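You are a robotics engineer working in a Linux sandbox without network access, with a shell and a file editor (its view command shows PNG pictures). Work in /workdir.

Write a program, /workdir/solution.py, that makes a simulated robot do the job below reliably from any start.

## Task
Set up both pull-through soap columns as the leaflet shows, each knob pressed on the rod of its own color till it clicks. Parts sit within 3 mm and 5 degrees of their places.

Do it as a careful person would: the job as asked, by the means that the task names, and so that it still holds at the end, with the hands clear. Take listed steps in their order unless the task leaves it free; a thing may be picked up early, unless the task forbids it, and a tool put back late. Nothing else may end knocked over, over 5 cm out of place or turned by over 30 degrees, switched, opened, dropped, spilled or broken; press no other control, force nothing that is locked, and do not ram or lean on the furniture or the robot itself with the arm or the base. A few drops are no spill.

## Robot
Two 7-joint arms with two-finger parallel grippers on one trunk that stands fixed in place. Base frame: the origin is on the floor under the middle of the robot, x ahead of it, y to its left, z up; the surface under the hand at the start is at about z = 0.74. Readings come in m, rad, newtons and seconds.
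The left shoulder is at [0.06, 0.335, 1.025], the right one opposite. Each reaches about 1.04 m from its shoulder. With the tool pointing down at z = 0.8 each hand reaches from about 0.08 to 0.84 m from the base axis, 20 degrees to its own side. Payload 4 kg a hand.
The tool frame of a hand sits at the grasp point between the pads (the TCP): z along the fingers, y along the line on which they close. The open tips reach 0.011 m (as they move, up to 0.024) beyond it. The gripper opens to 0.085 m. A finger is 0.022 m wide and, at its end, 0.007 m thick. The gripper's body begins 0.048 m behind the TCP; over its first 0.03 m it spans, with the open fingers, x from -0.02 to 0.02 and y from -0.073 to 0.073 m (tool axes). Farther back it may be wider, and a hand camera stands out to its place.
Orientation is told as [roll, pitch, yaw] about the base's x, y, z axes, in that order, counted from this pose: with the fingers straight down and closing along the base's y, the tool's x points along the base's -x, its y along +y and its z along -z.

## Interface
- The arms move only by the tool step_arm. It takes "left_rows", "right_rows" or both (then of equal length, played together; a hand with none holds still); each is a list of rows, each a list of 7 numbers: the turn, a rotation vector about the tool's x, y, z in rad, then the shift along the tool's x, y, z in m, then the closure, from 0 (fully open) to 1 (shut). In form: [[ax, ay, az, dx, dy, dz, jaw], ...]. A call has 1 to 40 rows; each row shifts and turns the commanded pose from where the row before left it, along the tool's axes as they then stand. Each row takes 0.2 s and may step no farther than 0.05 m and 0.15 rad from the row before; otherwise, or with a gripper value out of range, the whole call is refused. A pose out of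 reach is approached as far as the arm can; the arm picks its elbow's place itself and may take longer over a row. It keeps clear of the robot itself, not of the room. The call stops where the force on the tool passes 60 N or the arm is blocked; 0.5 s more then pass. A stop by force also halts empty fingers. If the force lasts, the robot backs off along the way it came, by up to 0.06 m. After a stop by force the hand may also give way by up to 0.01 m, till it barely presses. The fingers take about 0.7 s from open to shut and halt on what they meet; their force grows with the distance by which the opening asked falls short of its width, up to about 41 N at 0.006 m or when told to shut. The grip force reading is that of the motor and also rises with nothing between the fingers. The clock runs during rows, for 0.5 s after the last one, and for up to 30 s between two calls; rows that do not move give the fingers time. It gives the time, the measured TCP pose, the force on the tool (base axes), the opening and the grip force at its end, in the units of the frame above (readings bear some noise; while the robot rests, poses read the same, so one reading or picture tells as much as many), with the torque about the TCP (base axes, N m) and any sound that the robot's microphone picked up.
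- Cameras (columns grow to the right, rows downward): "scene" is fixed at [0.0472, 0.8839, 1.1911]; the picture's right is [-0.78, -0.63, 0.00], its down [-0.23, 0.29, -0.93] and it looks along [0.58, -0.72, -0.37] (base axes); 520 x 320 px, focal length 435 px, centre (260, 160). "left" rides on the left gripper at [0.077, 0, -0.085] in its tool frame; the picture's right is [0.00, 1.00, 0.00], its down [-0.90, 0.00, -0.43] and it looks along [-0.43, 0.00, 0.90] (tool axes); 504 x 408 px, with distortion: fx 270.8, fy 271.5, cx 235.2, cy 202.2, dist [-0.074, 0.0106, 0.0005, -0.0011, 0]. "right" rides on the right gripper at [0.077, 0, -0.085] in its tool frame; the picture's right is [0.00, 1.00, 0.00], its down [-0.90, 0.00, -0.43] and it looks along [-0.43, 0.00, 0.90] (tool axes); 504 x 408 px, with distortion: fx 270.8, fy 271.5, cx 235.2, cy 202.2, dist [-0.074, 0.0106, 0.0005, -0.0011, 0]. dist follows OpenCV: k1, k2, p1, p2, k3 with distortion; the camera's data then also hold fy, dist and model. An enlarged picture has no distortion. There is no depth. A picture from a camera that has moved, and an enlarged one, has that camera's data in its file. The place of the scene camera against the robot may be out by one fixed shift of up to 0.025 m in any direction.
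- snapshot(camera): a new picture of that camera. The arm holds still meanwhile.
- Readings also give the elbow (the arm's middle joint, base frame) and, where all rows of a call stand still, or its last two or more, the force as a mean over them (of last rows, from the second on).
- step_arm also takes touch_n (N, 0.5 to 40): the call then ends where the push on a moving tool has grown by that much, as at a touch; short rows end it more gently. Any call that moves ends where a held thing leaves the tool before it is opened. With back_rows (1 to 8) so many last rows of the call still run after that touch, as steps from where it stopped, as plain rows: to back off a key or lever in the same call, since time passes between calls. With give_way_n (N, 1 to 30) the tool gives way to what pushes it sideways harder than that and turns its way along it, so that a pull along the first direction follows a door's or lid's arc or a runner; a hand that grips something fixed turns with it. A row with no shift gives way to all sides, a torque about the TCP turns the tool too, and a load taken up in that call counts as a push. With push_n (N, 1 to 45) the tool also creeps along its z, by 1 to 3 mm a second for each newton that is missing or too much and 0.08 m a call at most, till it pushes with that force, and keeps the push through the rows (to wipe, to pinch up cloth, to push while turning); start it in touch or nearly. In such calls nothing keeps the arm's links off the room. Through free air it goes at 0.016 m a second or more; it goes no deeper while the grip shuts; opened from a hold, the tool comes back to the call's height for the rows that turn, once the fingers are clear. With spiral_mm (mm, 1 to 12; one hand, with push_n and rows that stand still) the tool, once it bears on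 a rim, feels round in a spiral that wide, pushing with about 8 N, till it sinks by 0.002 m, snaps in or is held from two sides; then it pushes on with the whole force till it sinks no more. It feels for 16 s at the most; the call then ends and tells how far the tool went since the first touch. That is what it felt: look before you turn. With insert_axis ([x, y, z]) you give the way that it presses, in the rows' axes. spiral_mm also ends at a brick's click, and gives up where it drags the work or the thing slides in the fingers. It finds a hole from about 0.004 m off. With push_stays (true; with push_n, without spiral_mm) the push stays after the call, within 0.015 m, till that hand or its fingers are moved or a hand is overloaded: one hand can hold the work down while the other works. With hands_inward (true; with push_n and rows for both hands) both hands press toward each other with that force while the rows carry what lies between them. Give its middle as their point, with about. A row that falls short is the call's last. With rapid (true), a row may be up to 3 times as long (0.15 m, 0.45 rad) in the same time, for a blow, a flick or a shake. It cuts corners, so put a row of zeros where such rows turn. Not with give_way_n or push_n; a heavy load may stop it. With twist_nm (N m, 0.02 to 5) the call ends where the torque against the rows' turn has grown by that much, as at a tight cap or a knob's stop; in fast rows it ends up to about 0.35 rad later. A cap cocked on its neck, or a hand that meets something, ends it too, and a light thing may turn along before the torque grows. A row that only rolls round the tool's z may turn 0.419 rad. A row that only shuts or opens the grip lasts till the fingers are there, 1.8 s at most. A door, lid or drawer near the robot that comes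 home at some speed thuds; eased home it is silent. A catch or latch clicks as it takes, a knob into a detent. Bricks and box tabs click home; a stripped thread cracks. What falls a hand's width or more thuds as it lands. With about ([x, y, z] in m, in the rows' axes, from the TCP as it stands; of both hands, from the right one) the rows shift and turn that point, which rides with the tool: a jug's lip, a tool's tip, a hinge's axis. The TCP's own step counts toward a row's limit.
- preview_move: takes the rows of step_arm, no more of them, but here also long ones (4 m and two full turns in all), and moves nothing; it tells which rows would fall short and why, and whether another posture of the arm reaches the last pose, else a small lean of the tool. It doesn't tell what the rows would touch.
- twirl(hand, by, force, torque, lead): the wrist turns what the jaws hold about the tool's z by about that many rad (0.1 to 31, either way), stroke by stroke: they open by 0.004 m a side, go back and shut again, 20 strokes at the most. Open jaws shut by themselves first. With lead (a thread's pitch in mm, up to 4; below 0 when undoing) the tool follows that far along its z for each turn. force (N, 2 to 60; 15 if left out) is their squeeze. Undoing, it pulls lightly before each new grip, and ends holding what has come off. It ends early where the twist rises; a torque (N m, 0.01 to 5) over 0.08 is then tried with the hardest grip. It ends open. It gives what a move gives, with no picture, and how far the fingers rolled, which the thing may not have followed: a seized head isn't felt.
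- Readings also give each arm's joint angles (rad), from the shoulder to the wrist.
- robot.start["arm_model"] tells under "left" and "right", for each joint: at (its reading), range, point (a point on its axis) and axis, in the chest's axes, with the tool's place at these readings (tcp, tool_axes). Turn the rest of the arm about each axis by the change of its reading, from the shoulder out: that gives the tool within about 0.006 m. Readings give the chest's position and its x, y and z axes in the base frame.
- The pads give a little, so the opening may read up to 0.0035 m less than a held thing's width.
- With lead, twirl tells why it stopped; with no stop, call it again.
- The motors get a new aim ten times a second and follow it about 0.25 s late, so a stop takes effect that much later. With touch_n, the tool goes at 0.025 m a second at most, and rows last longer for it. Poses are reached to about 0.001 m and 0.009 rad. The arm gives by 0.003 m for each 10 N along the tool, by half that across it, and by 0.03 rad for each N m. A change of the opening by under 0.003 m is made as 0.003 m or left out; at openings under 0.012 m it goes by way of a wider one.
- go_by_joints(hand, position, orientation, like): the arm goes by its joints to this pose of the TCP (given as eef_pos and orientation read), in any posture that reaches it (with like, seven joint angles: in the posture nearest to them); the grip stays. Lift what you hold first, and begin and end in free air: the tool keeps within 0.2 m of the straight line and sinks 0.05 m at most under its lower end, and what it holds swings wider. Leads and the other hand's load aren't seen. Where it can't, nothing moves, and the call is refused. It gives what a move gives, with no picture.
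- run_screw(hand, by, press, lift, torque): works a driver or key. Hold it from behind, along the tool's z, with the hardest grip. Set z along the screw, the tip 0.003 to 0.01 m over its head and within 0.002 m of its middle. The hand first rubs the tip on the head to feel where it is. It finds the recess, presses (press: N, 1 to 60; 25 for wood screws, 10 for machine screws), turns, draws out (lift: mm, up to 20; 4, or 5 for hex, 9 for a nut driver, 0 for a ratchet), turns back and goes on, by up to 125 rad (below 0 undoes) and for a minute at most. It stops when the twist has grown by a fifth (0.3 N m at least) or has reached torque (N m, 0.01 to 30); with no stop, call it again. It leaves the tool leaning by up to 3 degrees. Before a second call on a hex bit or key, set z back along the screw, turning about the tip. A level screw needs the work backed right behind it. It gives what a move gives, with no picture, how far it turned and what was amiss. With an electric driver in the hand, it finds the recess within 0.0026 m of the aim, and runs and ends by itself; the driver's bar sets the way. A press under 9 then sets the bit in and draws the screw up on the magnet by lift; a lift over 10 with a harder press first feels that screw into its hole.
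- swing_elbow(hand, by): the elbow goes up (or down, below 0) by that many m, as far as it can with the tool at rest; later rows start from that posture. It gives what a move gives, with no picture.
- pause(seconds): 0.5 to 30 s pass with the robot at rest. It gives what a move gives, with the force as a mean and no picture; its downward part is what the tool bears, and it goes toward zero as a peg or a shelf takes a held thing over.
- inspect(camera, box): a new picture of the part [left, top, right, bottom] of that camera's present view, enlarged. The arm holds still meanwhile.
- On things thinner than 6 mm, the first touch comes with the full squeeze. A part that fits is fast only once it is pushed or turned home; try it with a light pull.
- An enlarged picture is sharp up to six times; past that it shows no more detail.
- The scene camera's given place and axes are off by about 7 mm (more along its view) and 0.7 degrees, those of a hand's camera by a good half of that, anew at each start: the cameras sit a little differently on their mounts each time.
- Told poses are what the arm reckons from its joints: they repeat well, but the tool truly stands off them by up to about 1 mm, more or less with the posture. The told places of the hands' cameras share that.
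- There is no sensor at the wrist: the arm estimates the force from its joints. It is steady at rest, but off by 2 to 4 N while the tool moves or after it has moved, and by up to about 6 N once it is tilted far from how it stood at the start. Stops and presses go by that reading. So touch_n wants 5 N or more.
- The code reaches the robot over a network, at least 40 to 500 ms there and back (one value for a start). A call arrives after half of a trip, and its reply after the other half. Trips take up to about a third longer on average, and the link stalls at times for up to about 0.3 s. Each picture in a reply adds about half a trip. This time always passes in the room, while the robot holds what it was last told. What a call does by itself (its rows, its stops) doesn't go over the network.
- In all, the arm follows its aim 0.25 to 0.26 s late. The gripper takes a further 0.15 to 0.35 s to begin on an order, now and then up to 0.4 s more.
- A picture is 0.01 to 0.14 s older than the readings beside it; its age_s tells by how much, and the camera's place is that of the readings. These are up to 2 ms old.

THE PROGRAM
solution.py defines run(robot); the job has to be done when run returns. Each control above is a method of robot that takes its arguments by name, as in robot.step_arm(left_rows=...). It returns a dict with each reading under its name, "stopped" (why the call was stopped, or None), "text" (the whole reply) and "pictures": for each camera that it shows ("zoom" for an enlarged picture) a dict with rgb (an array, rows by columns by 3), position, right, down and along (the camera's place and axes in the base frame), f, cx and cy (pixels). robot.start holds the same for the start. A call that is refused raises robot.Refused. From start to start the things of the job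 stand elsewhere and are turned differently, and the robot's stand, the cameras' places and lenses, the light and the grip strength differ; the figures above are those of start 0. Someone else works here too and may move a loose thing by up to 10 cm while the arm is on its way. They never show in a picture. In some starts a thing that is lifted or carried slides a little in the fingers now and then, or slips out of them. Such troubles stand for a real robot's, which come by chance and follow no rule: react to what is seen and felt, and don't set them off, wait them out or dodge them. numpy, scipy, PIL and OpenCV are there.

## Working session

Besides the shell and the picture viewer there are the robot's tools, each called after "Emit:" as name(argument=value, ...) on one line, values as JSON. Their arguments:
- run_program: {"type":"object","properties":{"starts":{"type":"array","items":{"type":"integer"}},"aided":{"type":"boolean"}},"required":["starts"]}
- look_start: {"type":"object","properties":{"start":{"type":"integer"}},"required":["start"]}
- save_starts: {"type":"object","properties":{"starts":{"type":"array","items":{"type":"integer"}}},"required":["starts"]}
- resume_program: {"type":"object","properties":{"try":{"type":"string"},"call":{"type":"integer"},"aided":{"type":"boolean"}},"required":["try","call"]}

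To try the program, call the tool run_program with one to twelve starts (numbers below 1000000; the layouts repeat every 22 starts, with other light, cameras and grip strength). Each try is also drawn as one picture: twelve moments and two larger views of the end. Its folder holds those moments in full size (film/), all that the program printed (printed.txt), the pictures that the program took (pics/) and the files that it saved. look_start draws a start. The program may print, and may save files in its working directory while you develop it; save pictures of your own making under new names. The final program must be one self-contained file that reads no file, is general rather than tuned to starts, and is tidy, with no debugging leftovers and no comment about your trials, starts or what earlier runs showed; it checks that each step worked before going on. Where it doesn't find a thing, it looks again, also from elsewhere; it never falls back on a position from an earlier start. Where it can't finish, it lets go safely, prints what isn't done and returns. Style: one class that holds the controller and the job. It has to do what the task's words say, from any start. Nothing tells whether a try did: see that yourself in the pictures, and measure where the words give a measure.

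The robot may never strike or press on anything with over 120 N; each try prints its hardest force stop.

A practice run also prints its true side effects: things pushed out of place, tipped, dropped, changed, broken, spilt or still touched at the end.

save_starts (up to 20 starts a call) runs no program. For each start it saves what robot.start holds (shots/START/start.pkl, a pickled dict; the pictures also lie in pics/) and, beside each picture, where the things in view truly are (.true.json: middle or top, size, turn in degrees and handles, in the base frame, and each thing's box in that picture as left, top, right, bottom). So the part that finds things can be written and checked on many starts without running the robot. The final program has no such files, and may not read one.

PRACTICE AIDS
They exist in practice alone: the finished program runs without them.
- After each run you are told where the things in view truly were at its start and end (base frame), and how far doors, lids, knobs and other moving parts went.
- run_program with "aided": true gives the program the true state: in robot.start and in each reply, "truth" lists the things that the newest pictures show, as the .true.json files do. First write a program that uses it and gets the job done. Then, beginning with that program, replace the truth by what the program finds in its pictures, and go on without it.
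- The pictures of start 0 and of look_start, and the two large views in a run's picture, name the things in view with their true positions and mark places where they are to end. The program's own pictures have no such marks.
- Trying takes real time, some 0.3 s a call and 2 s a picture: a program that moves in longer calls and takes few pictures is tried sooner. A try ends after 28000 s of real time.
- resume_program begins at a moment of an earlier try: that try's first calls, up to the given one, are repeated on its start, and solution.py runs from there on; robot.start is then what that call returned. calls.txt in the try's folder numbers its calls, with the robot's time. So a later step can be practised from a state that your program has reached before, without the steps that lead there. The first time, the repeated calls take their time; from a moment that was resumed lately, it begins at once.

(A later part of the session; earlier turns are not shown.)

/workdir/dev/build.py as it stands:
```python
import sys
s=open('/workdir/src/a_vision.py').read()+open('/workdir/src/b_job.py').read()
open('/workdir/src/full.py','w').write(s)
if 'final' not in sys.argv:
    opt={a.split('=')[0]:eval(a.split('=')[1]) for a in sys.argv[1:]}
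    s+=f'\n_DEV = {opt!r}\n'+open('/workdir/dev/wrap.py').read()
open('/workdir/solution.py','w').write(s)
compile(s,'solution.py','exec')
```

```bash
cd /workdir && sed -n 400,800p src/a_vision.py
```

```text
def layer(view, name, blur):
    """The view's image, its edge field or one of its tints, blurred by about that many pixels."""
    key = name, 0 if blur < 1.2 else min(16, 2 ** round(np.log2(blur)))
    if key not in view.cache:
        if key[1]:
            view.cache[key] = cv2.GaussianBlur(layer(view, name, 0), (0, 0), key[1])
        elif name == 'image':
            view.cache[key] = smoothed(view.rgb)
        elif name == 'edges':
            view.cache[key] = view.edges * view.novel
        else:
            view.cache[key] = tint(layer(view, 'image', 0), view.gray, name)
    return view.cache[key]


# ---------------------------------------------------------------- fitting a model to pictures

def trace(thing, view, others):
    """Where the thing's edges and marks lie in the view, and how they move with its pose."""
    eye, axes, pivot = view.camera[:3, 3], view.camera[:3, :3], pivot_of(thing)
    points, tangents = outline(thing.shape, apply(inverse(thing.pose), eye))
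    points, marks = apply(thing.pose, points), apply(thing.pose, thing.shape.marks)
    seen = in_sight(view, points, others)
    if seen.sum() < 8:
        return None
    marks = marks[in_sight(view, marks, [other for other in others if other.kind != 'board'])]
    tangents, points = tangents[seen] @ thing.pose[:3, :3].T, np.vstack([points[seen], marks])
    local = (points - eye) @ axes
    by_shift = (axes.T[:2] - (local[:, :2] / local[:, 2:])[..., None] * axes[:, 2]) * (view.f / local[:, 2, None, None])
    along = unit((by_shift[:len(tangents)] @ tangents[..., None])[..., 0])
    normals = along[:, ::-1] * [-1, 1]
    return Record(view=view, points=points, pixels=project(view, points), count=len(normals), normals=normals,
                  doubled=np.stack([normals[:, 0] ** 2 - normals[:, 1] ** 2, 2 * normals.prod(1)], 1),
                  motion=np.concatenate([by_shift, np.cross((points - pivot)[:, None], by_shift)], 2),
                  scale=view.f / np.median(local[:, 2]), share=seen.mean())


def traces(thing, views, others):
    return [found for found in (trace(thing, view, others) for view in views) if found]


def agreement(thing, found, steps, blur):
    """For each small change of the pose: how well the edges agree, and how well the colour does."""
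    edges, colours = [], [np.zeros((len(steps), 0))]
    for part in found:
        pixels = part.pixels + (steps @ part.motion.reshape(-1, 6).T).reshape(len(steps), -1, 2)
        field = sample(layer(part.view, 'edges', blur * part.scale), pixels[:, :part.count])
        edges.append(field[..., 0] * part.doubled[:, 0] + field[..., 1] * part.doubled[:, 1])
        if thing.colour and len(part.pixels) > part.count:
            colours.append(sample(layer(part.view, thing.colour, blur * part.scale), pixels[:, part.count:]))
    colours = np.hstack(colours)
    return np.hstack(edges).mean(1), colours.mean(1) if colours.size else np.ones(len(steps))


def freedom(thing, doubt):
    """The pose's doubts (sideways, height, tilt, heading) as columns of steps; a round thing has no spin."""
    sideways, height, tilt, heading = doubt
    turns = thing.pose[:3, :3] * [tilt, tilt, 1e-6 if thing.shape.is_round else heading]
    return np.block([[np.diag([sideways, sideways, height]), np.zeros((3, 3))], [np.zeros((3, 3)), turns]])


def search(thing, views, others, doubt):
    """The pose near the thing's that agrees best with the pictures, by random steps that grow shorter."""
    random, drift = np.random.default_rng(0), np.zeros(6)
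    lever = 0.6 * np.linalg.norm(thing.shape.hull - UP * thing.shape.level * MM, axis=1).max()
    limits = np.array(doubt)[[0, 0, 1, 2, 2, 3]] * [1, 1, 1, lever, lever, 0 if thing.shape.is_round else lever]
    stride = max(limits[0], min(limits.max(), 2 * limits[0]))
    while stride > 0.5 * MM:
        found, basis = traces(thing, views, others), freedom(thing, doubt)
        if not found:
            break
        best = np.zeros(6)
        for share in (1, 0.6):
            trials = random.normal(size=(300, 6)) * np.minimum(1, stride * share / (limits + 1e-9))
            trials = best + np.vstack([np.zeros(6), trials])
            edges, colours = agreement(thing, found, trials @ basis.T, 0.45 * stride)
            best = trials[np.argmax(edges + 0.3 * colours - 0.004 * ((drift + trials) ** 2).sum(1))]
        thing, drift, stride = moved(thing, nudged(thing.pose, basis @ best, pivot_of(thing))), drift + best, stride * 0.62
    return thing


def edge_offsets(part, reach):
    """How far along its normal each point's edge lies in the picture, in pixels, and which have one."""
    steps = np.arange(-reach - 1, reach + 1.01, 0.5)
    normals, line = part.normals[:, None], part.pixels[:part.count, None]
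    profile = sum(sample(layer(part.view, 'image', 0), line + normals * steps[:, None] + side * normals[..., ::-1] * [-1, 1])
                  for side in (-1.5, 0, 1.5)) / 3
    slope = np.linalg.norm(profile[:, 2:] - profile[:, :-2], axis=2)
    before, here, after = slope[:, :-2], slope[:, 1:-1], slope[:, 2:]
    merit = ((here > before) & (here >= after) & (here > 2)) * np.sqrt(here) * np.exp(-2 * (steps[2:-2] / reach) ** 2)
    peak = np.arange(part.count), merit.argmax(1)
    fine = 0.25 * (before - after)[peak] / np.minimum((before - 2 * here + after)[peak], -1e-6)
    return steps[2:-2][peak[1]] + np.clip(fine, -0.5, 0.5), merit[peak] > 0


def refine(thing, views, others, doubt):
    """The pose by least squares on the edges, with how well it then agrees with the pictures."""
    drift = np.zeros(6)
    for reach in np.array([1.6, 1.2, 0.9, 0.7, 0.5, 0.5]) * MM:
        found, basis = traces(thing, views, others), freedom(thing, doubt)
        if not found:
            break
        rows, offsets, widths = [], [], []
        for part in found:
            pixels = max(2.0, np.round(reach * part.scale))
            offset, valid = edge_offsets(part, pixels)
            rows.append((part.normals[:, None] @ part.motion[:part.count])[valid, 0] @ basis)
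            offsets.append(offset[valid])
            widths.append(np.full(valid.sum(), max(0.6, pixels / 4)))
        rows, offsets, widths, step = np.vstack(rows), np.hstack(offsets), np.hstack(widths), np.zeros(6)
        for _ in range(4):
            weighted = rows.T / (widths ** 2 + (offsets - rows @ step) ** 2)
            step = np.linalg.solve(weighted @ rows + np.eye(6), weighted @ offsets - drift)
        thing, drift = moved(thing, nudged(thing.pose, basis @ step, pivot_of(thing))), drift + step
    return judged(thing, views, others)


def support(found):
    """The share of the traced outlines that has an edge along it, however faint."""
    along = [(sample(part.view.edges, part.pixels[None, :part.count])[0] * part.doubled).sum(1) for part in found]
    return np.clip(uniform_filter1d(np.hstack(along), 9) / 0.15, -1, 1).mean()


def judged(thing, views, others):
    """The thing with its match (1 is perfect) and with the evidence for it, which grows with what is seen."""
    thing, found = moved(thing, thing.pose), traces(thing, views, others)
    thing.match, thing.evidence = 0.0, 0.0
    if found:
        edges, colours = agreement(thing, found, np.zeros((1, 6)), 0)
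        thing.match = edges[0] * ramp(colours[0], 0.05, 0.4)
        if thing.kind == 'tube':
            thing.match = 0.3 * thing.match + 0.55 * support(found) ** 3
        thing.evidence = (thing.match - 0.3) * sum(part.count for part in found)
    return thing


def fit(thing, views, others, doubt):
    found = refine(search(thing, views, others, doubt), views, others, doubt)
    for view in views:
        view.cache.clear()
    return found


def likeliest(fits):
    return max(fits, default=None, key=lambda found: found.evidence)


# ---------------------------------------------------------------- searching the table

def to_cells(points):
    return (np.asarray(points)[..., :2] - PLAN_CORNER) / CELL


def plan_points(height):
    return np.dstack([*(np.indices(PLAN_SIZE) * CELL + PLAN_CORNER[:, None, None]), np.full(PLAN_SIZE, height)])


def silhouettes(view, things, grow):
    """The pixels that these things cover, and so many more around them."""
    mask = np.zeros(view.size[::-1], np.uint8)
    for thing in things:
        for solid in thing.shape.solids:
            pixels = project(view, apply(thing.pose, corners(solid)))
            cv2.fillConvexPoly(mask, cv2.convexHull(np.rint(np.clip(pixels, -2e4, 2e4)).astype(np.int32)), 1)
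    return cv2.dilate(mask, np.ones((2 * grow + 1, 2 * grow + 1))) > 0


def unexplained(view, things):
    """The view without what the hand and the known things account for."""
    solid = [thing for thing in things if thing.kind not in ('table', 'board')]
    free = ~silhouettes(view, solid + view.blockers, 3)
    rims = np.zeros(free.shape, bool)
    for flat in things:
        if flat.kind in ('table', 'board'):
            area = silhouettes(view, [flat], 2 if flat.kind == 'board' else 12)
            rims |= area & (cv2.erode(silhouettes(view, [flat], 0).astype(np.uint8), np.ones((7, 7))) == 0)
    return Record(**{**vars(view), 'cache': {}, 'free': free, 'novel': (free & ~rims)[..., None]})


def table_gray(views):
    """The colour of the bare table top in these views."""
    colours = []
    for view in views:
        points = lattice(np.arange(0.35, 0.7, 0.01), np.arange(-0.5, 0.5, 0.01), [TABLE])
        colours.extend(sample(smoothed(view.rgb), project(view, points[in_sight(view, points, [])])[None])[0])
    colours = np.array(colours)
    return np.median(colours[(np.ptp(colours, axis=1) < 0.28 * colours.max(1)) & (colours.max(1) > 50)], 0)


def table_plan(views, height, colour):
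    """The views' edge fields and their tint of that colour, laid over each other on the plane at that height.

    Clear plastic has no colour; the strength of the edges, which its glints raise, stands in for it.
    """
    layers, cover = np.zeros((*PLAN_SIZE, 3), np.float32), np.full(PLAN_SIZE, 0.5, np.float32)
    for view in views:
        pixels = project(view, plan_points(height))
        valid = ((pixels > 2) & (pixels < view.size - 3)).all(2)
        valid &= sample(view.free.astype(np.float32), pixels) > 0.5
        field = sample(layer(view, 'edges', 0), pixels)[valid]
        angle = np.arctan2(field[:, 1], field[:, 0]) / 2
        across = [(np.gradient(pixels, axis=axis)[valid] * np.c_[np.cos(angle), np.sin(angle)]).sum(1) for axis in (0, 1)]
        angle, strength = 2 * np.arctan2(across[1], across[0]), np.hypot(*field.T)
        tone = sample(layer(view, colour, 0), pixels)[valid] if colour else 0 * angle
        layers[valid] += np.c_[strength * np.cos(angle), strength * np.sin(angle), tone]
        cover += valid
        view.cache.clear()
    cosine, sine, tone = cv2.split(cv2.GaussianBlur(layers / cover[..., None], (0, 0), 0.7))
    return cosine, sine, tone if colour else np.hypot(cosine, sine)


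def table_top(views):
    """The table as a thing: the rectangle around all the gray that the views show."""
    bare = (table_plan([unexplained(view, []) for view in views], TABLE, 'gray')[2] > 0.35).astype(np.uint8)
    _, labels, sizes, _ = cv2.connectedComponentsWithStats(cv2.morphologyEx(bare, cv2.MORPH_OPEN, np.ones((9, 9))))
    cells = np.argwhere((labels > 0) & (sizes[labels, cv2.CC_STAT_AREA] > 5000)).astype(np.float32)
    middle, size, angle = cv2.minAreaRect(cells)
    pose = frame(rotation(UP * np.radians(angle)), [*(PLAN_CORNER + np.array(middle) * CELL), TABLE])
    return new_thing('table', 'gray', pose, model([block(*np.array(size) * CELL / MM / 2, -1, 0)]))


def lies_over(flat, points, margin=0.0):
    """Which of the points lie over the flat thing, that far or farther inside its edge."""
    return (abs(apply(inverse(flat.pose), points)[..., :2]) < flat.shape.solids[0, 2:4] - margin).all(-1)


def resting_tilt(kind, way):
    return np.radians({'upright': 0, 'lying': 98 if kind in ('rod', 'knob') else 91, 'inverted': 180}[way])


def floor_under(points, things):
    """The height of the table, a board, a board's ring or the stand's foot under each point."""
    floor = np.full(len(points), TABLE)
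    for thing in things:
        if thing.kind == 'board':
            floor[lies_over(thing, points)] += 6 * MM
        elif thing.kind == 'ring':
            floor[abs(np.linalg.norm((points - thing.pose[:3, 3])[:, :2], axis=1) - 0.026) < 0.003] += 6 * MM
        elif thing.kind == 'stand':
            x, y, _ = apply(inverse(thing.pose), points).T
            floor += lies_over(thing, points, 2 * MM) * np.where(np.hypot(abs(x) - POCKET, y) < 0.032, 18, 24) * MM
    return floor


def settled(thing, others):
    """The thing as it would rest there, on one level or across an edge."""
    axis, origin, tilt = thing.pose[:3, 2], thing.pose[:3, 3], resting_tilt(thing.kind, way_of(thing.pose))
    axes = rotation(swing(axis, unit(axis * [1, 1, 0]) * np.sin(tilt) + UP * np.cos(tilt))) @ thing.pose[:3, :3]
    foot = surface(thing.shape.solids, MM) @ axes.T
    foot = foot[foot[:, 2] < foot[:, 2].min() + 25 * MM]
    floor = floor_under(origin + foot, others)
    *slope, height = linprog([*(axes @ thing.shape.centre)[:2], 1], -np.c_[foot[:, :2], np.ones(len(foot))],
                             foot[:, 2] - floor, bounds=[np.array([-0.4, 0.4]) * (np.ptp(floor) > 0)] * 2 + [(None, None)]).x
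    return moved(thing, frame(rotation(swing(UP, unit(UP - [*slope, 0]))) @ axes, [*origin[:2], height]))


def response(shape, pose, height, layers):
    """For each cell of the plan, how well the shape fits there; a lone straight edge counts for little."""
    half = int(shape.size / CELL) + 10

    def filtered(plane, points, values):
        kernel = np.zeros((2 * half + 1, 2 * half + 1), np.float32)
        np.add.at(kernel, tuple(np.rint(points[:, :2] / CELL + half).astype(int).T), values)
        return cv2.filter2D(plane, -1, kernel, borderType=cv2.BORDER_CONSTANT)

    points, tangents = outline(shape, apply(inverse(pose), [0, 0, 3]))
    points, tangents, marks = apply(pose, points), tangents @ pose[:3, :3].T, apply(pose, shape.marks)
    near = abs(points[:, 2] - height) < (15 if way_of(pose) == 'upright' else 30) * MM
    points, angles = points[near], 2 * np.arctan2(tangents[near, 0], -tangents[near, 1])
    side = np.linalg.svd(points[:, :2], full_matrices=False)[0].sum(1) > 0
    one, other = (np.maximum(sum(filtered(plane, points[mask], wave(angles[mask]) / len(angles))
                                 for plane, wave in zip(layers, (np.cos, np.sin))), 0) for mask in (side, ~side))
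    total = 0.25 * (one + other) + 1.5 * np.sqrt(one * other)
    if len(marks):
        area = np.zeros((2 * half + 1, 2 * half + 1), np.uint8)
        cv2.fillConvexPoly(area, cv2.convexHull(np.rint(marks[:, 1::-1] / CELL + half).astype(np.int32)), 1)
        around = (np.argwhere(cv2.dilate(area, np.ones((19, 19))) > cv2.dilate(area, np.ones((11, 11)))) - half) * CELL
        total += filtered(layers[2], np.vstack([marks[:, :2], around]),
                          np.r_[np.full(len(marks), 1 / len(marks)), np.full(len(around), -0.8 / len(around))])
    return total


def resting(shape, axes, point):
    """The pose in which the shape, so turned, has its middle over the point and its lowest part level with it."""
    return frame(axes, point - axes @ shape.centre * [1, 1, 0] - UP * (shape.hull @ axes[2]).min())


def candidates(thing, way, views, region, floor, count):
    """The likeliest poses of the thing, resting in that way at that height, among the plan's cells in the region."""
    shape, turns = thing.shape, attitudes(thing.kind, way)
    poses = [resting(shape, axes, UP * floor) for axes in turns]
    height = apply(poses[0], UP * shape.level * MM if way == 'upright' else shape.centre)[2]
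    layers = table_plan(views, height, thing.colour)
    best, which, found = np.zeros(PLAN_SIZE), np.zeros(PLAN_SIZE, int), []
    for index, pose in enumerate(poses):
        merit = response(shape, pose, height, layers) * region
        best, which = np.maximum(best, merit), np.where(merit > best, index, which)
    for _ in range(count):
        cell = np.unravel_index(best.argmax(), PLAN_SIZE)
        if best[cell] > 0.05:
            found.append(shifted(poses[which[cell]], [*(PLAN_CORNER + np.array(cell) * CELL), 0]))
        cv2.circle(best, cell[::-1], max(8, int(shape.size / CELL) // 3 + 3), -1, -1)
    return found


def attitudes(kind, way):
    """The turns in which a thing may rest in that way."""
    if kind == 'leaflet':
        headings = range(-45, 46, 5)
    elif way == 'lying':
        headings = range(0, 180 if kind == 'tube' else 360, 10)
    else:
        headings = [0] if SHAPES[kind].is_round else range(0, 180, 6)
    return [rotation(UP * heading) @ rotation([0, resting_tilt(kind, way), 0]) for heading in np.radians(headings)]


def swept(thing, views, others):
    """The pose of the lying thing, near its place and at any heading, that agrees best with the edges in the views."""
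    span, views = np.arange(-36, 37, 2) * MM, clearest(thing, views, others, 4)
    steps, options = np.pad(lattice(span, span, [0]), ((0, 0), (0, 3))), [(0, thing.pose)]
    for turn in np.radians(range(0, 180, 5)):
        guess = moved(thing, nudged(thing.pose, np.r_[0, 0, 0, UP * turn], centre_of(thing)))
        if found := traces(guess, views, others):
            edges = agreement(guess, found, steps, 0)[0]
            options.append((edges.max(), shifted(guess.pose, steps[edges.argmax(), :3])))
    return max(options, key=lambda option: option[0])[1]


def clearest(thing, views, others, count):
    """The views, each from a place of its own, that show the thing best."""
    chosen = []
    for part in sorted(traces(thing, views, others), key=lambda part: -part.share * np.sqrt(part.scale)):
        if all(np.linalg.norm(part.view.camera[:3, 3] - view.camera[:3, 3]) > 0.01 for view in chosen):
            chosen.append(part.view)
    return chosen[:count]


def other_attitudes(thing):
    """The thing at its present place in the other ways in which it could rest or lean there."""
    present, way = thing.pose[:3, :3], way_of(thing.pose)
    turns = [rotation(0.3 * axis) @ present for axis in circle(1, 0, count=4)]
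    if way == 'lying' or not thing.shape.is_round:
        turns += [rotation(UP * angle) @ present for angle in (-0.12, 0.12)]
    if way == 'upright':
        turns += [rotation(swing(present[:, 2], UP)) @ present]
    if thing.kind in ('cup', 'guide', 'knob'):
        turns += attitudes(thing.kind, 'upright') + attitudes(thing.kind, 'inverted')
    if thing.kind == 'knob':
        turns += attitudes('knob', 'lying')[::4]
    anchor = UP * thing.shape.level * MM if way == 'upright' and thing.kind in ('tube', 'rod') else thing.shape.centre
    return [moved(thing, frame(axes, apply(thing.pose, anchor) - axes @ anchor)) for axes in turns]


def levelled(pose):
    return frame(rotation(UP * heading_of(pose)), [*pose[:2, 3], TABLE])


def mount_correction(stand, sightings):
    """The camera's true pose in its told one, from views of the stand that were each fitted on their own."""
    def as_pose(values):
        return frame(rotation(values[3:]), values[:3])

    def residuals(values):
        mount, place, *slips = values.reshape(-1, 6) * doubts
        pose, parts = nudged(level, place, level[:3, 3]), [values]
        for (seen, part), slip in zip(sightings, slips):
            view = Record(**{**vars(part.view), 'camera': part.view.told @ as_pose(slip) @ as_pose(mount)})
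            pixels = project(view, apply(pose @ inverse(seen.pose), part.points[:part.count]))
            parts.append(((pixels - part.pixels[:part.count]) * part.normals).sum(1) / 0.6)
        return np.hstack(parts)

    level = levelled(stand.pose)
    doubts = np.array([[4, 4, 4, 7, 7, 7], [20, 20, 0.4, 0.1, 0.1, 100]] + [[0.4] * 3 + [1.2] * 3] * len(sightings)) * MM
    mount, place = least_squares(residuals, np.zeros(doubts.size), method='lm').x.reshape(-1, 6)[:2] * doubts[:2]
    return as_pose(mount), nudged(level, place, level[:3, 3])
```

```bash
cd /workdir && cp -r src dev/src_v7 && python dev/build.py final && wc -l solution.py && grep -nE "open\(|pickle|truth|_DEV" solution.py; python -c "import ast;ast.parse(open('solution.py').read())" && md5sum solution.py; sleep 200; cat /tmp/s2.out
```

```text
1871 solution.py
2bd015b9b92657347824c551585d0631  solution.py
Traceback (most recent call last):
  File "/workdir/dev/s2.py", line 31, in <module>
    for r in sys.argv[1:]: go(r.split('/')[-1])
                           ~~^^^^^^^^^^^^^^^^^^
  File "/workdir/dev/s2.py", line 7, in go
    n=int(run.split('start')[1]); T=truth(n%22); log=open(f'/workdir/runs/{run}/log.txt').read()
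                                                     ~~~~^^^^^^^^^^^^^^^^^^^^^^^^^^^^^^^^
FileNotFoundError: [Errno 2] No such file or directory: '/workdir/runs/024_start56/log.txt'
```

```bash
cd /workdir && (OMP_NUM_THREADS=1 nice python dev/s2.py runs/027_* runs/030_* runs/023_* > /tmp/s2.out 2>&1 &)
```

```text
(no output)
```

Emit:
run_program(starts=[64,65,66,67,68,69,70,71])

```text
start 64: the program ran to its end; ended at 490 s after 364 calls; force stops 0; side effects: none; picture: runs/031_start64/film.png
truly, at the start (base frame, m): column stand middle [0.48, 0.054, 0.777], turned -135.0 degrees; double ring yoke middle [0.601, 0.422, 0.75], turned 130.0 degrees; end cup middle [0.378, 0.362, 0.756], turned -105.0 degrees; column tube middle [0.376, 0.468, 0.791], turned 85.0 degrees; pink disc rod middle [0.466, 0.293, 0.809], turned -71.0 degrees; spoked rod guide middle [0.293, 0.478, 0.752], turned 154.0 degrees; end cup middle [0.324, -0.21, 0.756], turned -115.0 degrees; column tube middle [0.595, -0.284, 0.791], turned 76.0 degrees; teal disc rod middle [0.48, -0.121, 0.809], turned -43.0 degrees; spoked rod guide middle [0.326, -0.317, 0.753], turned 160.0 degrees; pink knob middle [0.484, -0.34, 0.755], turned -108.0 degrees; teal knob middle [0.285, -0.111, 0.754], turned -111.0 degrees; right column parts board middle [0.448, -0.22, 0.746], turned -92.0 degrees; left column parts board middle [0.45, 0.39, 0.746], turned -92.0 degrees; column mould leaflet middle [0.831, 0.067, 0.873], turned -92.0 degrees
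truly, at the end (base frame, m): column stand middle [0.48, 0.054, 0.777], turned -135.0 degrees; double ring yoke middle [0.479, 0.054, 0.81], turned 46.0 degrees; end cup middle [0.524, 0.099, 0.767], turned -105.0 degrees; column tube middle [0.524, 0.099, 0.806], turned 88.0 degrees; pink disc rod middle [0.524, 0.1, 0.824], turned -71.0 degrees; spoked rod guide middle [0.524, 0.1, 0.852], turned 159.0 degrees; end cup middle [0.434, 0.008, 0.767], turned -115.0 degrees; column tube middle [0.434, 0.007, 0.806], turned 76.0 degrees; teal disc rod middle [0.433, 0.009, 0.824], turned -43.0 degrees; spoked rod guide middle [0.434, 0.008, 0.852], turned 160.0 degrees; pink knob middle [0.524, 0.1, 0.888], turned -114.0 degrees; teal knob middle [0.433, 0.009, 0.888], turned -114.0 degrees; left column parts board middle [0.45, 0.39, 0.746], turned -92.0 degrees; thumb nut middle [0.518, -0.768, 0.746], turned -90.0 degrees
Both columns are set up.

start 65: the program ran to its end; ended at 572 s after 382 calls; force stops 0; side effects: none; picture: runs/031_start65/film.png
truly, at the start (base frame, m): column stand middle [0.483, -0.004, 0.777], turned 148.0 degrees; double ring yoke middle [0.584, 0.232, 0.75], turned -98.0 degrees; end cup middle [0.32, 0.219, 0.756], turned -33.0 degrees; column tube middle [0.489, 0.348, 0.791], turned -52.0 degrees; pink disc rod middle [0.405, 0.276, 0.809], turned -178.0 degrees; spoked rod guide middle [0.32, 0.339, 0.753], turned 41.0 degrees; end cup middle [0.553, -0.433, 0.756], turned 160.0 degrees; column tube middle [0.282, -0.274, 0.79], turned -44.0 degrees; teal disc rod middle [0.592, -0.266, 0.809], turned 111.0 degrees; spoked rod guide middle [0.326, -0.396, 0.753], turned 0.0 degrees; pink knob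 middle [0.504, -0.314, 0.757], turned -40.0 degrees; teal knob middle [0.53, -0.363, 0.757], turned 77.0 degrees; right column parts board middle [0.455, -0.337, 0.746], turned -83.0 degrees; left column parts board middle [0.463, 0.314, 0.746], turned -95.0 degrees; column mould leaflet middle [0.798, -0.047, 0.873], turned -82.0 degrees
truly, at the end (base frame, m): column stand middle [0.483, -0.004, 0.777], turned 148.0 degrees; double ring yoke middle [0.483, -0.004, 0.81], turned -32.0 degrees; end cup middle [0.429, 0.03, 0.767], turned -18.0 degrees; column tube middle [0.428, 0.03, 0.806], turned -52.0 degrees; pink disc rod middle [0.429, 0.03, 0.824], turned -179.0 degrees; spoked rod guide middle [0.428, 0.031, 0.852], turned 41.0 degrees; end cup middle [0.538, -0.037, 0.767], turned 175.0 degrees; column tube middle [0.538, -0.038, 0.806], turned -43.0 degrees; teal disc rod middle [0.537, -0.039, 0.824], turned 111.0 degrees; spoked rod guide middle [0.538, -0.038, 0.852], turned 0.0 degrees; pink knob middle [0.429, 0.03, 0.888], turned -40.0 degrees; teal knob middle [0.537, -0.039, 0.888], turned 77.0 degrees; right column parts board middle [0.455, -0.337, 0.746], turned -83.0 degrees; left column parts board middle [0.463, 0.314, 0.746], turned -95.0 degrees
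Both columns are set up.

start 66: the program ran to its end; ended at 463 s after 362 calls; force stops 0; side effects: none; picture: runs/031_start66/film.png
truly, at the start (base frame, m): column stand middle [0.602, 0.073, 0.777], turned -87.0 degrees; double ring yoke middle [0.665, 0.437, 0.75], turned -120.0 degrees; end cup middle [0.519, 0.394, 0.756], turned 133.0 degrees; column tube middle [0.627, 0.264, 0.791], turned -70.0 degrees; pink disc rod middle [0.545, 0.315, 0.809], turned -87.0 degrees; spoked rod guide middle [0.404, 0.427, 0.753], turned -21.0 degrees; end cup middle [0.389, -0.132, 0.755], turned -19.0 degrees; column tube middle [0.662, -0.129, 0.791], turned -130.0 degrees; teal disc rod middle [0.588, -0.339, 0.809], turned -19.0 degrees; spoked rod guide middle [0.697, -0.324, 0.753], turned 127.0 degrees; pink knob middle [0.572, -0.118, 0.755], turned 159.0 degrees; teal knob middle [0.477, -0.171, 0.757], turned -129.0 degrees; right column parts board middle [0.552, -0.237, 0.746], turned -89.0 degrees; left column parts board middle [0.543, 0.365, 0.746], turned -87.0 degrees
truly, at the end (base frame, m): column stand middle [0.602, 0.073, 0.777], turned -87.0 degrees; double ring yoke middle [0.603, 0.073, 0.81], turned -87.0 degrees; end cup middle [0.599, 0.137, 0.767], turned 146.0 degrees; column tube middle [0.599, 0.137, 0.806], turned -70.0 degrees; pink disc rod middle [0.599, 0.138, 0.824], turned -88.0 degrees; spoked rod guide middle [0.599, 0.137, 0.852], turned -21.0 degrees; end cup middle [0.606, 0.009, 0.767], turned -32.0 degrees; column tube middle [0.605, 0.009, 0.806], turned -130.0 degrees; teal disc rod middle [0.605, 0.008, 0.824], turned -19.0 degrees; spoked rod guide middle [0.605, 0.009, 0.852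], turned 127.0 degrees; pink knob middle [0.599, 0.138, 0.888], turned -157.0 degrees; teal knob middle [0.605, 0.008, 0.888], turned -129.0 degrees; left column parts board middle [0.543, 0.365, 0.746], turned -87.0 degrees
Both columns are set up.

start 67: the program ran to its end; ended at 587 s after 368 calls; force stops 0; side effects: none; picture: runs/031_start67/film.png
truly, at the start (base frame, m): column stand middle [0.562, -0.046, 0.777], turned 152.0 degrees; double ring yoke middle [0.603, 0.255, 0.75], turned -92.0 degrees; end cup middle [0.421, 0.227, 0.756], turned 1.0 degrees; column tube middle [0.452, 0.36, 0.791], turned -179.0 degrees; pink disc rod middle [0.342, 0.196, 0.809], turned -43.0 degrees; spoked rod guide middle [0.365, 0.308, 0.753], turned 168.0 degrees; end cup middle [0.408, -0.214, 0.756], turned 116.0 degrees; column tube middle [0.579, -0.2, 0.79], turned -175.0 degrees; teal disc rod middle [0.455, -0.312, 0.809], turned 173.0 degrees; spoked rod guide middle [0.365, -0.439, 0.752], turned 49.0 degrees; pink knob middle [0.629, -0.318, 0.757], turned 77.0 degrees; teal knob middle [0.643, -0.232, 0.757], turned 178.0 degrees; right column parts board middle [0.49, -0.32, 0.746], turned -90.0 degrees; left column parts board middle [0.491, 0.258, 0.746], turned -92.0 degrees
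truly, at the end (base frame, m): column stand middle [0.562, -0.046, 0.777], turned 152.0 degrees; double ring yoke middle [0.562, -0.046, 0.81], turned -28.0 degrees; end cup middle [0.506, -0.017, 0.767], turned 1.0 degrees; column tube middle [0.506, -0.017, 0.806], turned -178.0 degrees; pink disc rod middle [0.507, -0.016, 0.824], turned -42.0 degrees; spoked rod guide middle [0.506, -0.016, 0.852], turned 168.0 degrees; end cup middle [0.619, -0.076, 0.767], turned 115.0 degrees; column tube middle [0.619, -0.076, 0.806], turned -176.0 degrees; teal disc rod middle [0.62, -0.076, 0.824], turned 172.0 degrees; spoked rod guide middle [0.619, -0.075, 0.852], turned 51.0 degrees; pink knob middle [0.507, -0.016, 0.888], turned 78.0 degrees; teal knob middle [0.62, -0.076, 0.888], turned 177.0 degrees; right column parts board middle [0.49, -0.32, 0.746], turned -90.0 degrees; left column parts board middle [0.491, 0.258, 0.746], turned -92.0 degrees
Both columns are set up.

start 68: the program ran to its end; ended at 467 s after 357 calls; force stops 0; side effects: none; picture: runs/031_start68/film.png
truly, at the start (base frame, m): column stand middle [0.489, 0.049, 0.777], turned 68.0 degrees; double ring yoke middle [0.551, 0.41, 0.75], turned -97.0 degrees; end cup middle [0.334, 0.282, 0.756], turned 80.0 degrees; column tube middle [0.428, 0.417, 0.791], turned 30.0 degrees; pink disc rod middle [0.404, 0.238, 0.809], turned 147.0 degrees; spoked rod guide middle [0.345, 0.417, 0.753], turned -86.0 degrees; end cup middle [0.292, -0.15, 0.755], turned 103.0 degrees; column tube middle [0.522, -0.158, 0.788], turned 69.0 degrees; teal disc rod middle [0.353, -0.271, 0.809], turned -51.0 degrees; spoked rod guide middle [0.454, -0.274, 0.753], turned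 -93.0 degrees; pink knob middle [0.376, -0.375, 0.757], turned 57.0 degrees; teal knob middle [0.305, -0.391, 0.755], turned -118.0 degrees; right column parts board middle [0.376, -0.273, 0.746], turned -93.0 degrees; left column parts board middle [0.409, 0.347, 0.746], turned -97.0 degrees; column mould leaflet middle [0.727, -0.063, 0.873], turned -93.0 degrees
truly, at the end (base frame, m): column stand middle [0.489, 0.049, 0.777], turned 68.0 degrees; double ring yoke middle [0.489, 0.049, 0.81], turned -112.0 degrees; end cup middle [0.513, 0.109, 0.767], turned 110.0 degrees; column tube middle [0.513, 0.109, 0.806], turned 30.0 degrees; pink disc rod middle [0.513, 0.11, 0.824], turned 147.0 degrees; spoked rod guide middle [0.513, 0.11, 0.852], turned -86.0 degrees; end cup middle [0.466, -0.01, 0.767], turned 102.0 degrees; column tube middle [0.466, -0.01, 0.806], turned 69.0 degrees; teal disc rod middle [0.465, -0.01, 0.824], turned -52.0 degrees; spoked rod guide middle [0.466, -0.01, 0.852], turned -93.0 degrees; pink knob middle [0.513, 0.11, 0.888], turned 56.0 degrees; teal knob middle [0.465, -0.01, 0.888], turned -117.0 degrees; left column parts board middle [0.409, 0.347, 0.746], turned -97.0 degrees; right column parts board middle [0.376, -0.273, 0.746], turned -93.0 degrees
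Both columns are set up.

start 69: the program ran to its end; ended at 489 s after 356 calls; force stops 0; side effects: none; picture: runs/031_start69/film.png
truly, at the start (base frame, m): column stand middle [0.593, -0.04, 0.777], turned -2.0 degrees; double ring yoke middle [0.688, 0.313, 0.75], turned 96.0 degrees; end cup middle [0.418, 0.141, 0.755], turned 67.0 degrees; column tube middle [0.482, 0.371, 0.791], turned -101.0 degrees; pink disc rod middle [0.515, 0.18, 0.809], turned 103.0 degrees; spoked rod guide middle [0.394, 0.355, 0.753], turned 37.0 degrees; end cup middle [0.39, -0.268, 0.755], turned 151.0 degrees; column tube middle [0.697, -0.275, 0.791], turned 155.0 degrees; teal disc rod middle [0.454, -0.387, 0.809], turned 46.0 degrees; spoked rod guide middle [0.645, -0.369, 0.753], turned -86.0 degrees; pink knob middle [0.518, -0.413, 0.757], turned -59.0 degrees; teal knob middle [0.622, -0.215, 0.757], turned -46.0 degrees; right column parts board middle [0.554, -0.304, 0.746], turned -86.0 degrees; left column parts board middle [0.534, 0.293, 0.746], turned -74.0 degrees
truly, at the end (base frame, m): column stand middle [0.593, -0.04, 0.777], turned -2.0 degrees; double ring yoke middle [0.593, -0.04, 0.81], turned 177.0 degrees; end cup middle [0.529, -0.037, 0.767], turned 53.0 degrees; column tube middle [0.529, -0.037, 0.806], turned -101.0 degrees; pink disc rod middle [0.528, -0.037, 0.824], turned 103.0 degrees; spoked rod guide middle [0.529, -0.037, 0.852], turned 39.0 degrees; end cup middle [0.658, -0.042, 0.767], turned 164.0 degrees; column tube middle [0.657, -0.042, 0.806], turned 155.0 degrees; teal disc rod middle [0.657, -0.041, 0.824], turned 61.0 degrees; spoked rod guide middle [0.657, -0.042, 0.852], turned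 -86.0 degrees; pink knob middle [0.528, -0.037, 0.888], turned -60.0 degrees; teal knob middle [0.657, -0.041, 0.888], turned -46.0 degrees; left column parts board middle [0.534, 0.293, 0.746], turned -74.0 degrees; right column parts board middle [0.554, -0.304, 0.746], turned -86.0 degrees
Both columns are set up.

start 70: the program ran to its end; ended at 550 s after 404 calls; force stops 0; side effects: none; picture: runs/031_start70/film.png
truly, at the start (base frame, m): column stand middle [0.546, -0.089, 0.777], turned -78.0 degrees; double ring yoke middle [0.582, 0.155, 0.75], turned 89.0 degrees; end cup middle [0.482, 0.209, 0.756], turned 65.0 degrees; column tube middle [0.437, 0.319, 0.789], turned 162.0 degrees; pink disc rod middle [0.453, 0.092, 0.809], turned -16.0 degrees; spoked rod guide middle [0.286, 0.266, 0.753], turned 85.0 degrees; end cup middle [0.393, -0.299, 0.756], turned -2.0 degrees; column tube middle [0.467, -0.384, 0.791], turned 147.0 degrees; teal disc rod middle [0.505, -0.271, 0.809], turned -128.0 degrees; spoked rod guide middle [0.32, -0.468, 0.753], turned 58.0 degrees; pink knob middle [0.493, -0.455, 0.757], turned -74.0 degrees; teal knob middle [0.419, -0.492, 0.754], turned -157.0 degrees; left column parts board middle [0.425, 0.195, 0.746], turned -96.0 degrees; right column parts board middle [0.463, -0.375, 0.746], turned -93.0 degrees; column mould leaflet middle [0.788, -0.18, 0.873], turned -95.0 degrees
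truly, at the end (base frame, m): column stand middle [0.546, -0.089, 0.777], turned -78.0 degrees; double ring yoke middle [0.546, -0.089, 0.81], turned 102.0 degrees; end cup middle [0.533, -0.027, 0.767], turned 65.0 degrees; column tube middle [0.533, -0.027, 0.806], turned 160.0 degrees; pink disc rod middle [0.533, -0.026, 0.824], turned -16.0 degrees; spoked rod guide middle [0.533, -0.026, 0.852], turned 85.0 degrees; end cup middle [0.559, -0.152, 0.767], turned -3.0 degrees; column tube middle [0.559, -0.152, 0.806], turned 146.0 degrees; teal disc rod middle [0.559, -0.152, 0.824], turned -127.0 degrees; spoked rod guide middle [0.559, -0.152, 0.852], turned 57.0 degrees; pink knob middle [0.533, -0.026, 0.888], turned -73.0 degrees; teal knob middle [0.559, -0.152, 0.888], turned -155.0 degrees; right column parts board middle [0.463, -0.375, 0.746], turned -93.0 degrees
Both columns are set up.

start 71: the program ran to its end; ended at 555 s after 379 calls; force stops 0; side effects: none; picture: runs/031_start71/film.png
truly, at the start (base frame, m): column stand middle [0.571, -0.023, 0.777], turned 87.0 degrees; double ring yoke middle [0.65, 0.276, 0.75], turned 179.0 degrees; end cup middle [0.37, 0.255, 0.756], turned -180.0 degrees; column tube middle [0.337, 0.149, 0.789], turned 122.0 degrees; pink disc rod middle [0.496, 0.206, 0.809], turned -85.0 degrees; spoked rod guide middle [0.358, 0.35, 0.753], turned -58.0 degrees; end cup middle [0.638, -0.406, 0.756], turned -162.0 degrees; column tube middle [0.477, -0.416, 0.791], turned -81.0 degrees; teal disc rod middle [0.585, -0.225, 0.809], turned -110.0 degrees; spoked rod guide middle [0.379, -0.439, 0.752], turned -144.0 degrees; pink knob middle [0.507, -0.202, 0.755], turned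 -90.0 degrees; teal knob middle [0.548, -0.308, 0.757], turned -144.0 degrees; right column parts board middle [0.49, -0.32, 0.746], turned -90.0 degrees; left column parts board middle [0.492, 0.256, 0.746], turned -85.0 degrees
truly, at the end (base frame, m): column stand middle [0.572, -0.023, 0.777], turned 87.0 degrees; double ring yoke middle [0.571, -0.023, 0.81], turned 86.0 degrees; end cup middle [0.576, 0.04, 0.767], turned -134.0 degrees; column tube middle [0.576, 0.04, 0.806], turned 121.0 degrees; pink disc rod middle [0.576, 0.041, 0.824], turned -85.0 degrees; spoked rod guide middle [0.575, 0.041, 0.852], turned -57.0 degrees; end cup middle [0.567, -0.087, 0.767], turned -162.0 degrees; column tube middle [0.567, -0.087, 0.806], turned -81.0 degrees; teal disc rod middle [0.568, -0.086, 0.824], turned -109.0 degrees; spoked rod guide middle [0.567, -0.087, 0.852], turned -145.0 degrees; pink knob middle [0.576, 0.041, 0.888], turned -89.0 degrees; teal knob middle [0.568, -0.086, 0.888], turned -143.0 degrees; right column parts board middle [0.49, -0.32, 0.746], turned -90.0 degrees; left column parts board middle [0.492, 0.256, 0.746], turned -85.0 degrees
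Both columns are set up.
```

View /workdir/runs/031_start69/film.png

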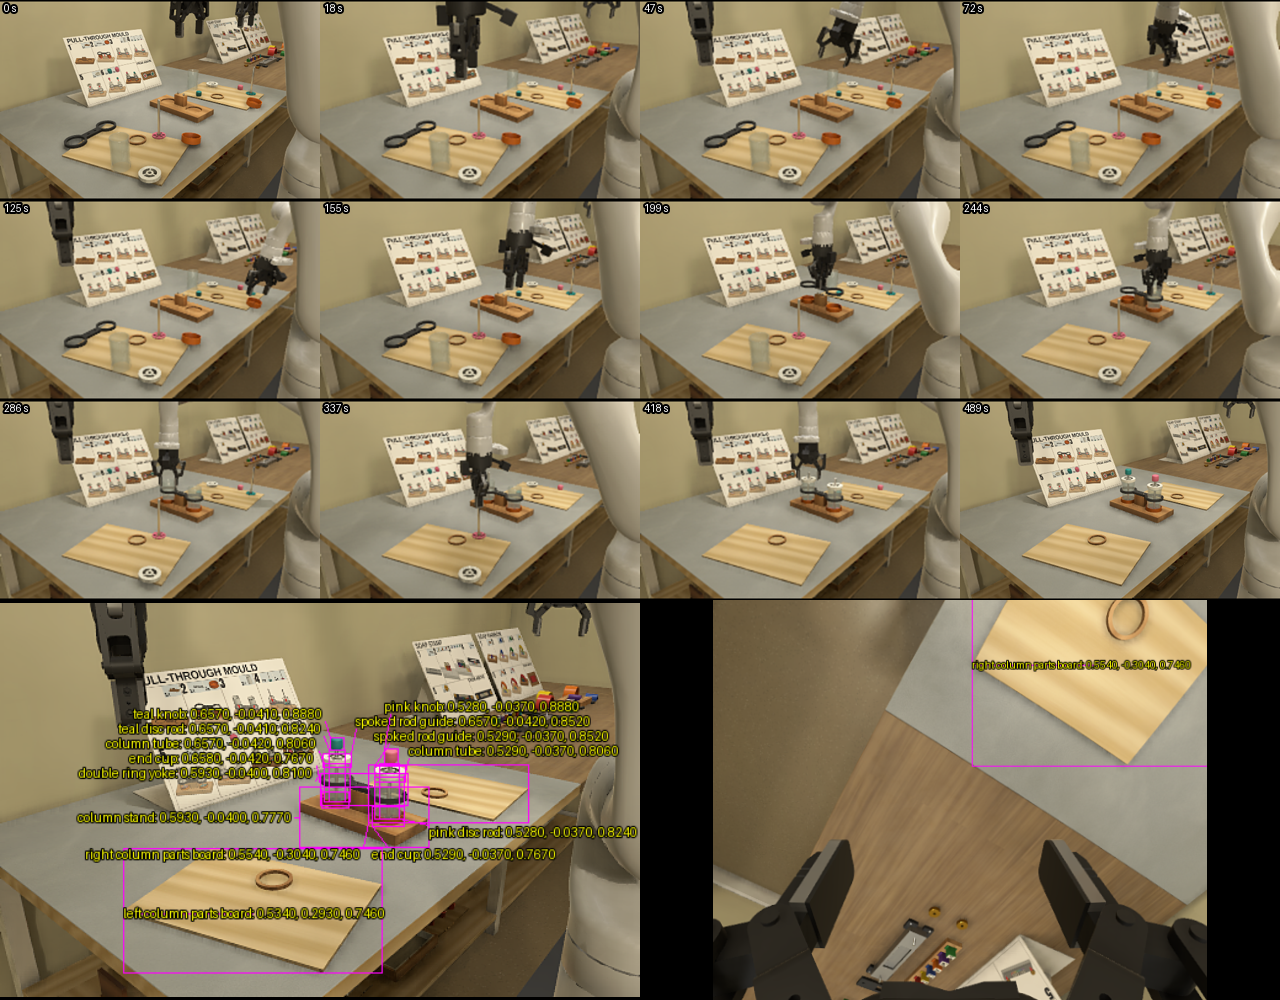

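```bash
cd /workdir; cat /tmp/s2.out; for r in runs/031_*; do echo $r $(grep -c . $r/printed.txt) $(grep -ciE "snap|click" $r/calls.txt); done; head -5 runs/031_start69/calls.txt | cut -c1-200
```

```text
027_start15  knob:m0.63 d3 t2/98
027_start16  knob:m0.73 d3 t9/98
027_start37  knob:m0.69 d1 t3/98
027_start38  knob:m0.71 d1 t23/98
027_start56 ok
027_start59  knob:m0.68 d3 t6/98
027_start60  knob:m0.65 d2 t6/98
030_start0 ok
030_start13 ok
030_start18 ok
030_start2 ok
030_start21 ok
030_start4 ok
030_start6 ok
030_start9 ok
023_start34 ok
023_start39 ok
023_start43 ok
023_start44  knob:m0.54 d4 t159/24
023_start45 ok
023_start50 ok
runs/031_start64 1 0
runs/031_start65 1 0
runs/031_start66 1 0
runs/031_start67 1 0
runs/031_start68 1 0
runs/031_start69 1 0
runs/031_start70 1 0
runs/031_start71 1 0
1 3.3 s step_arm
2 6.1 s step_arm
3 9.2 s step_arm
4 9.3 s inspect
5 9.5 s inspect
```

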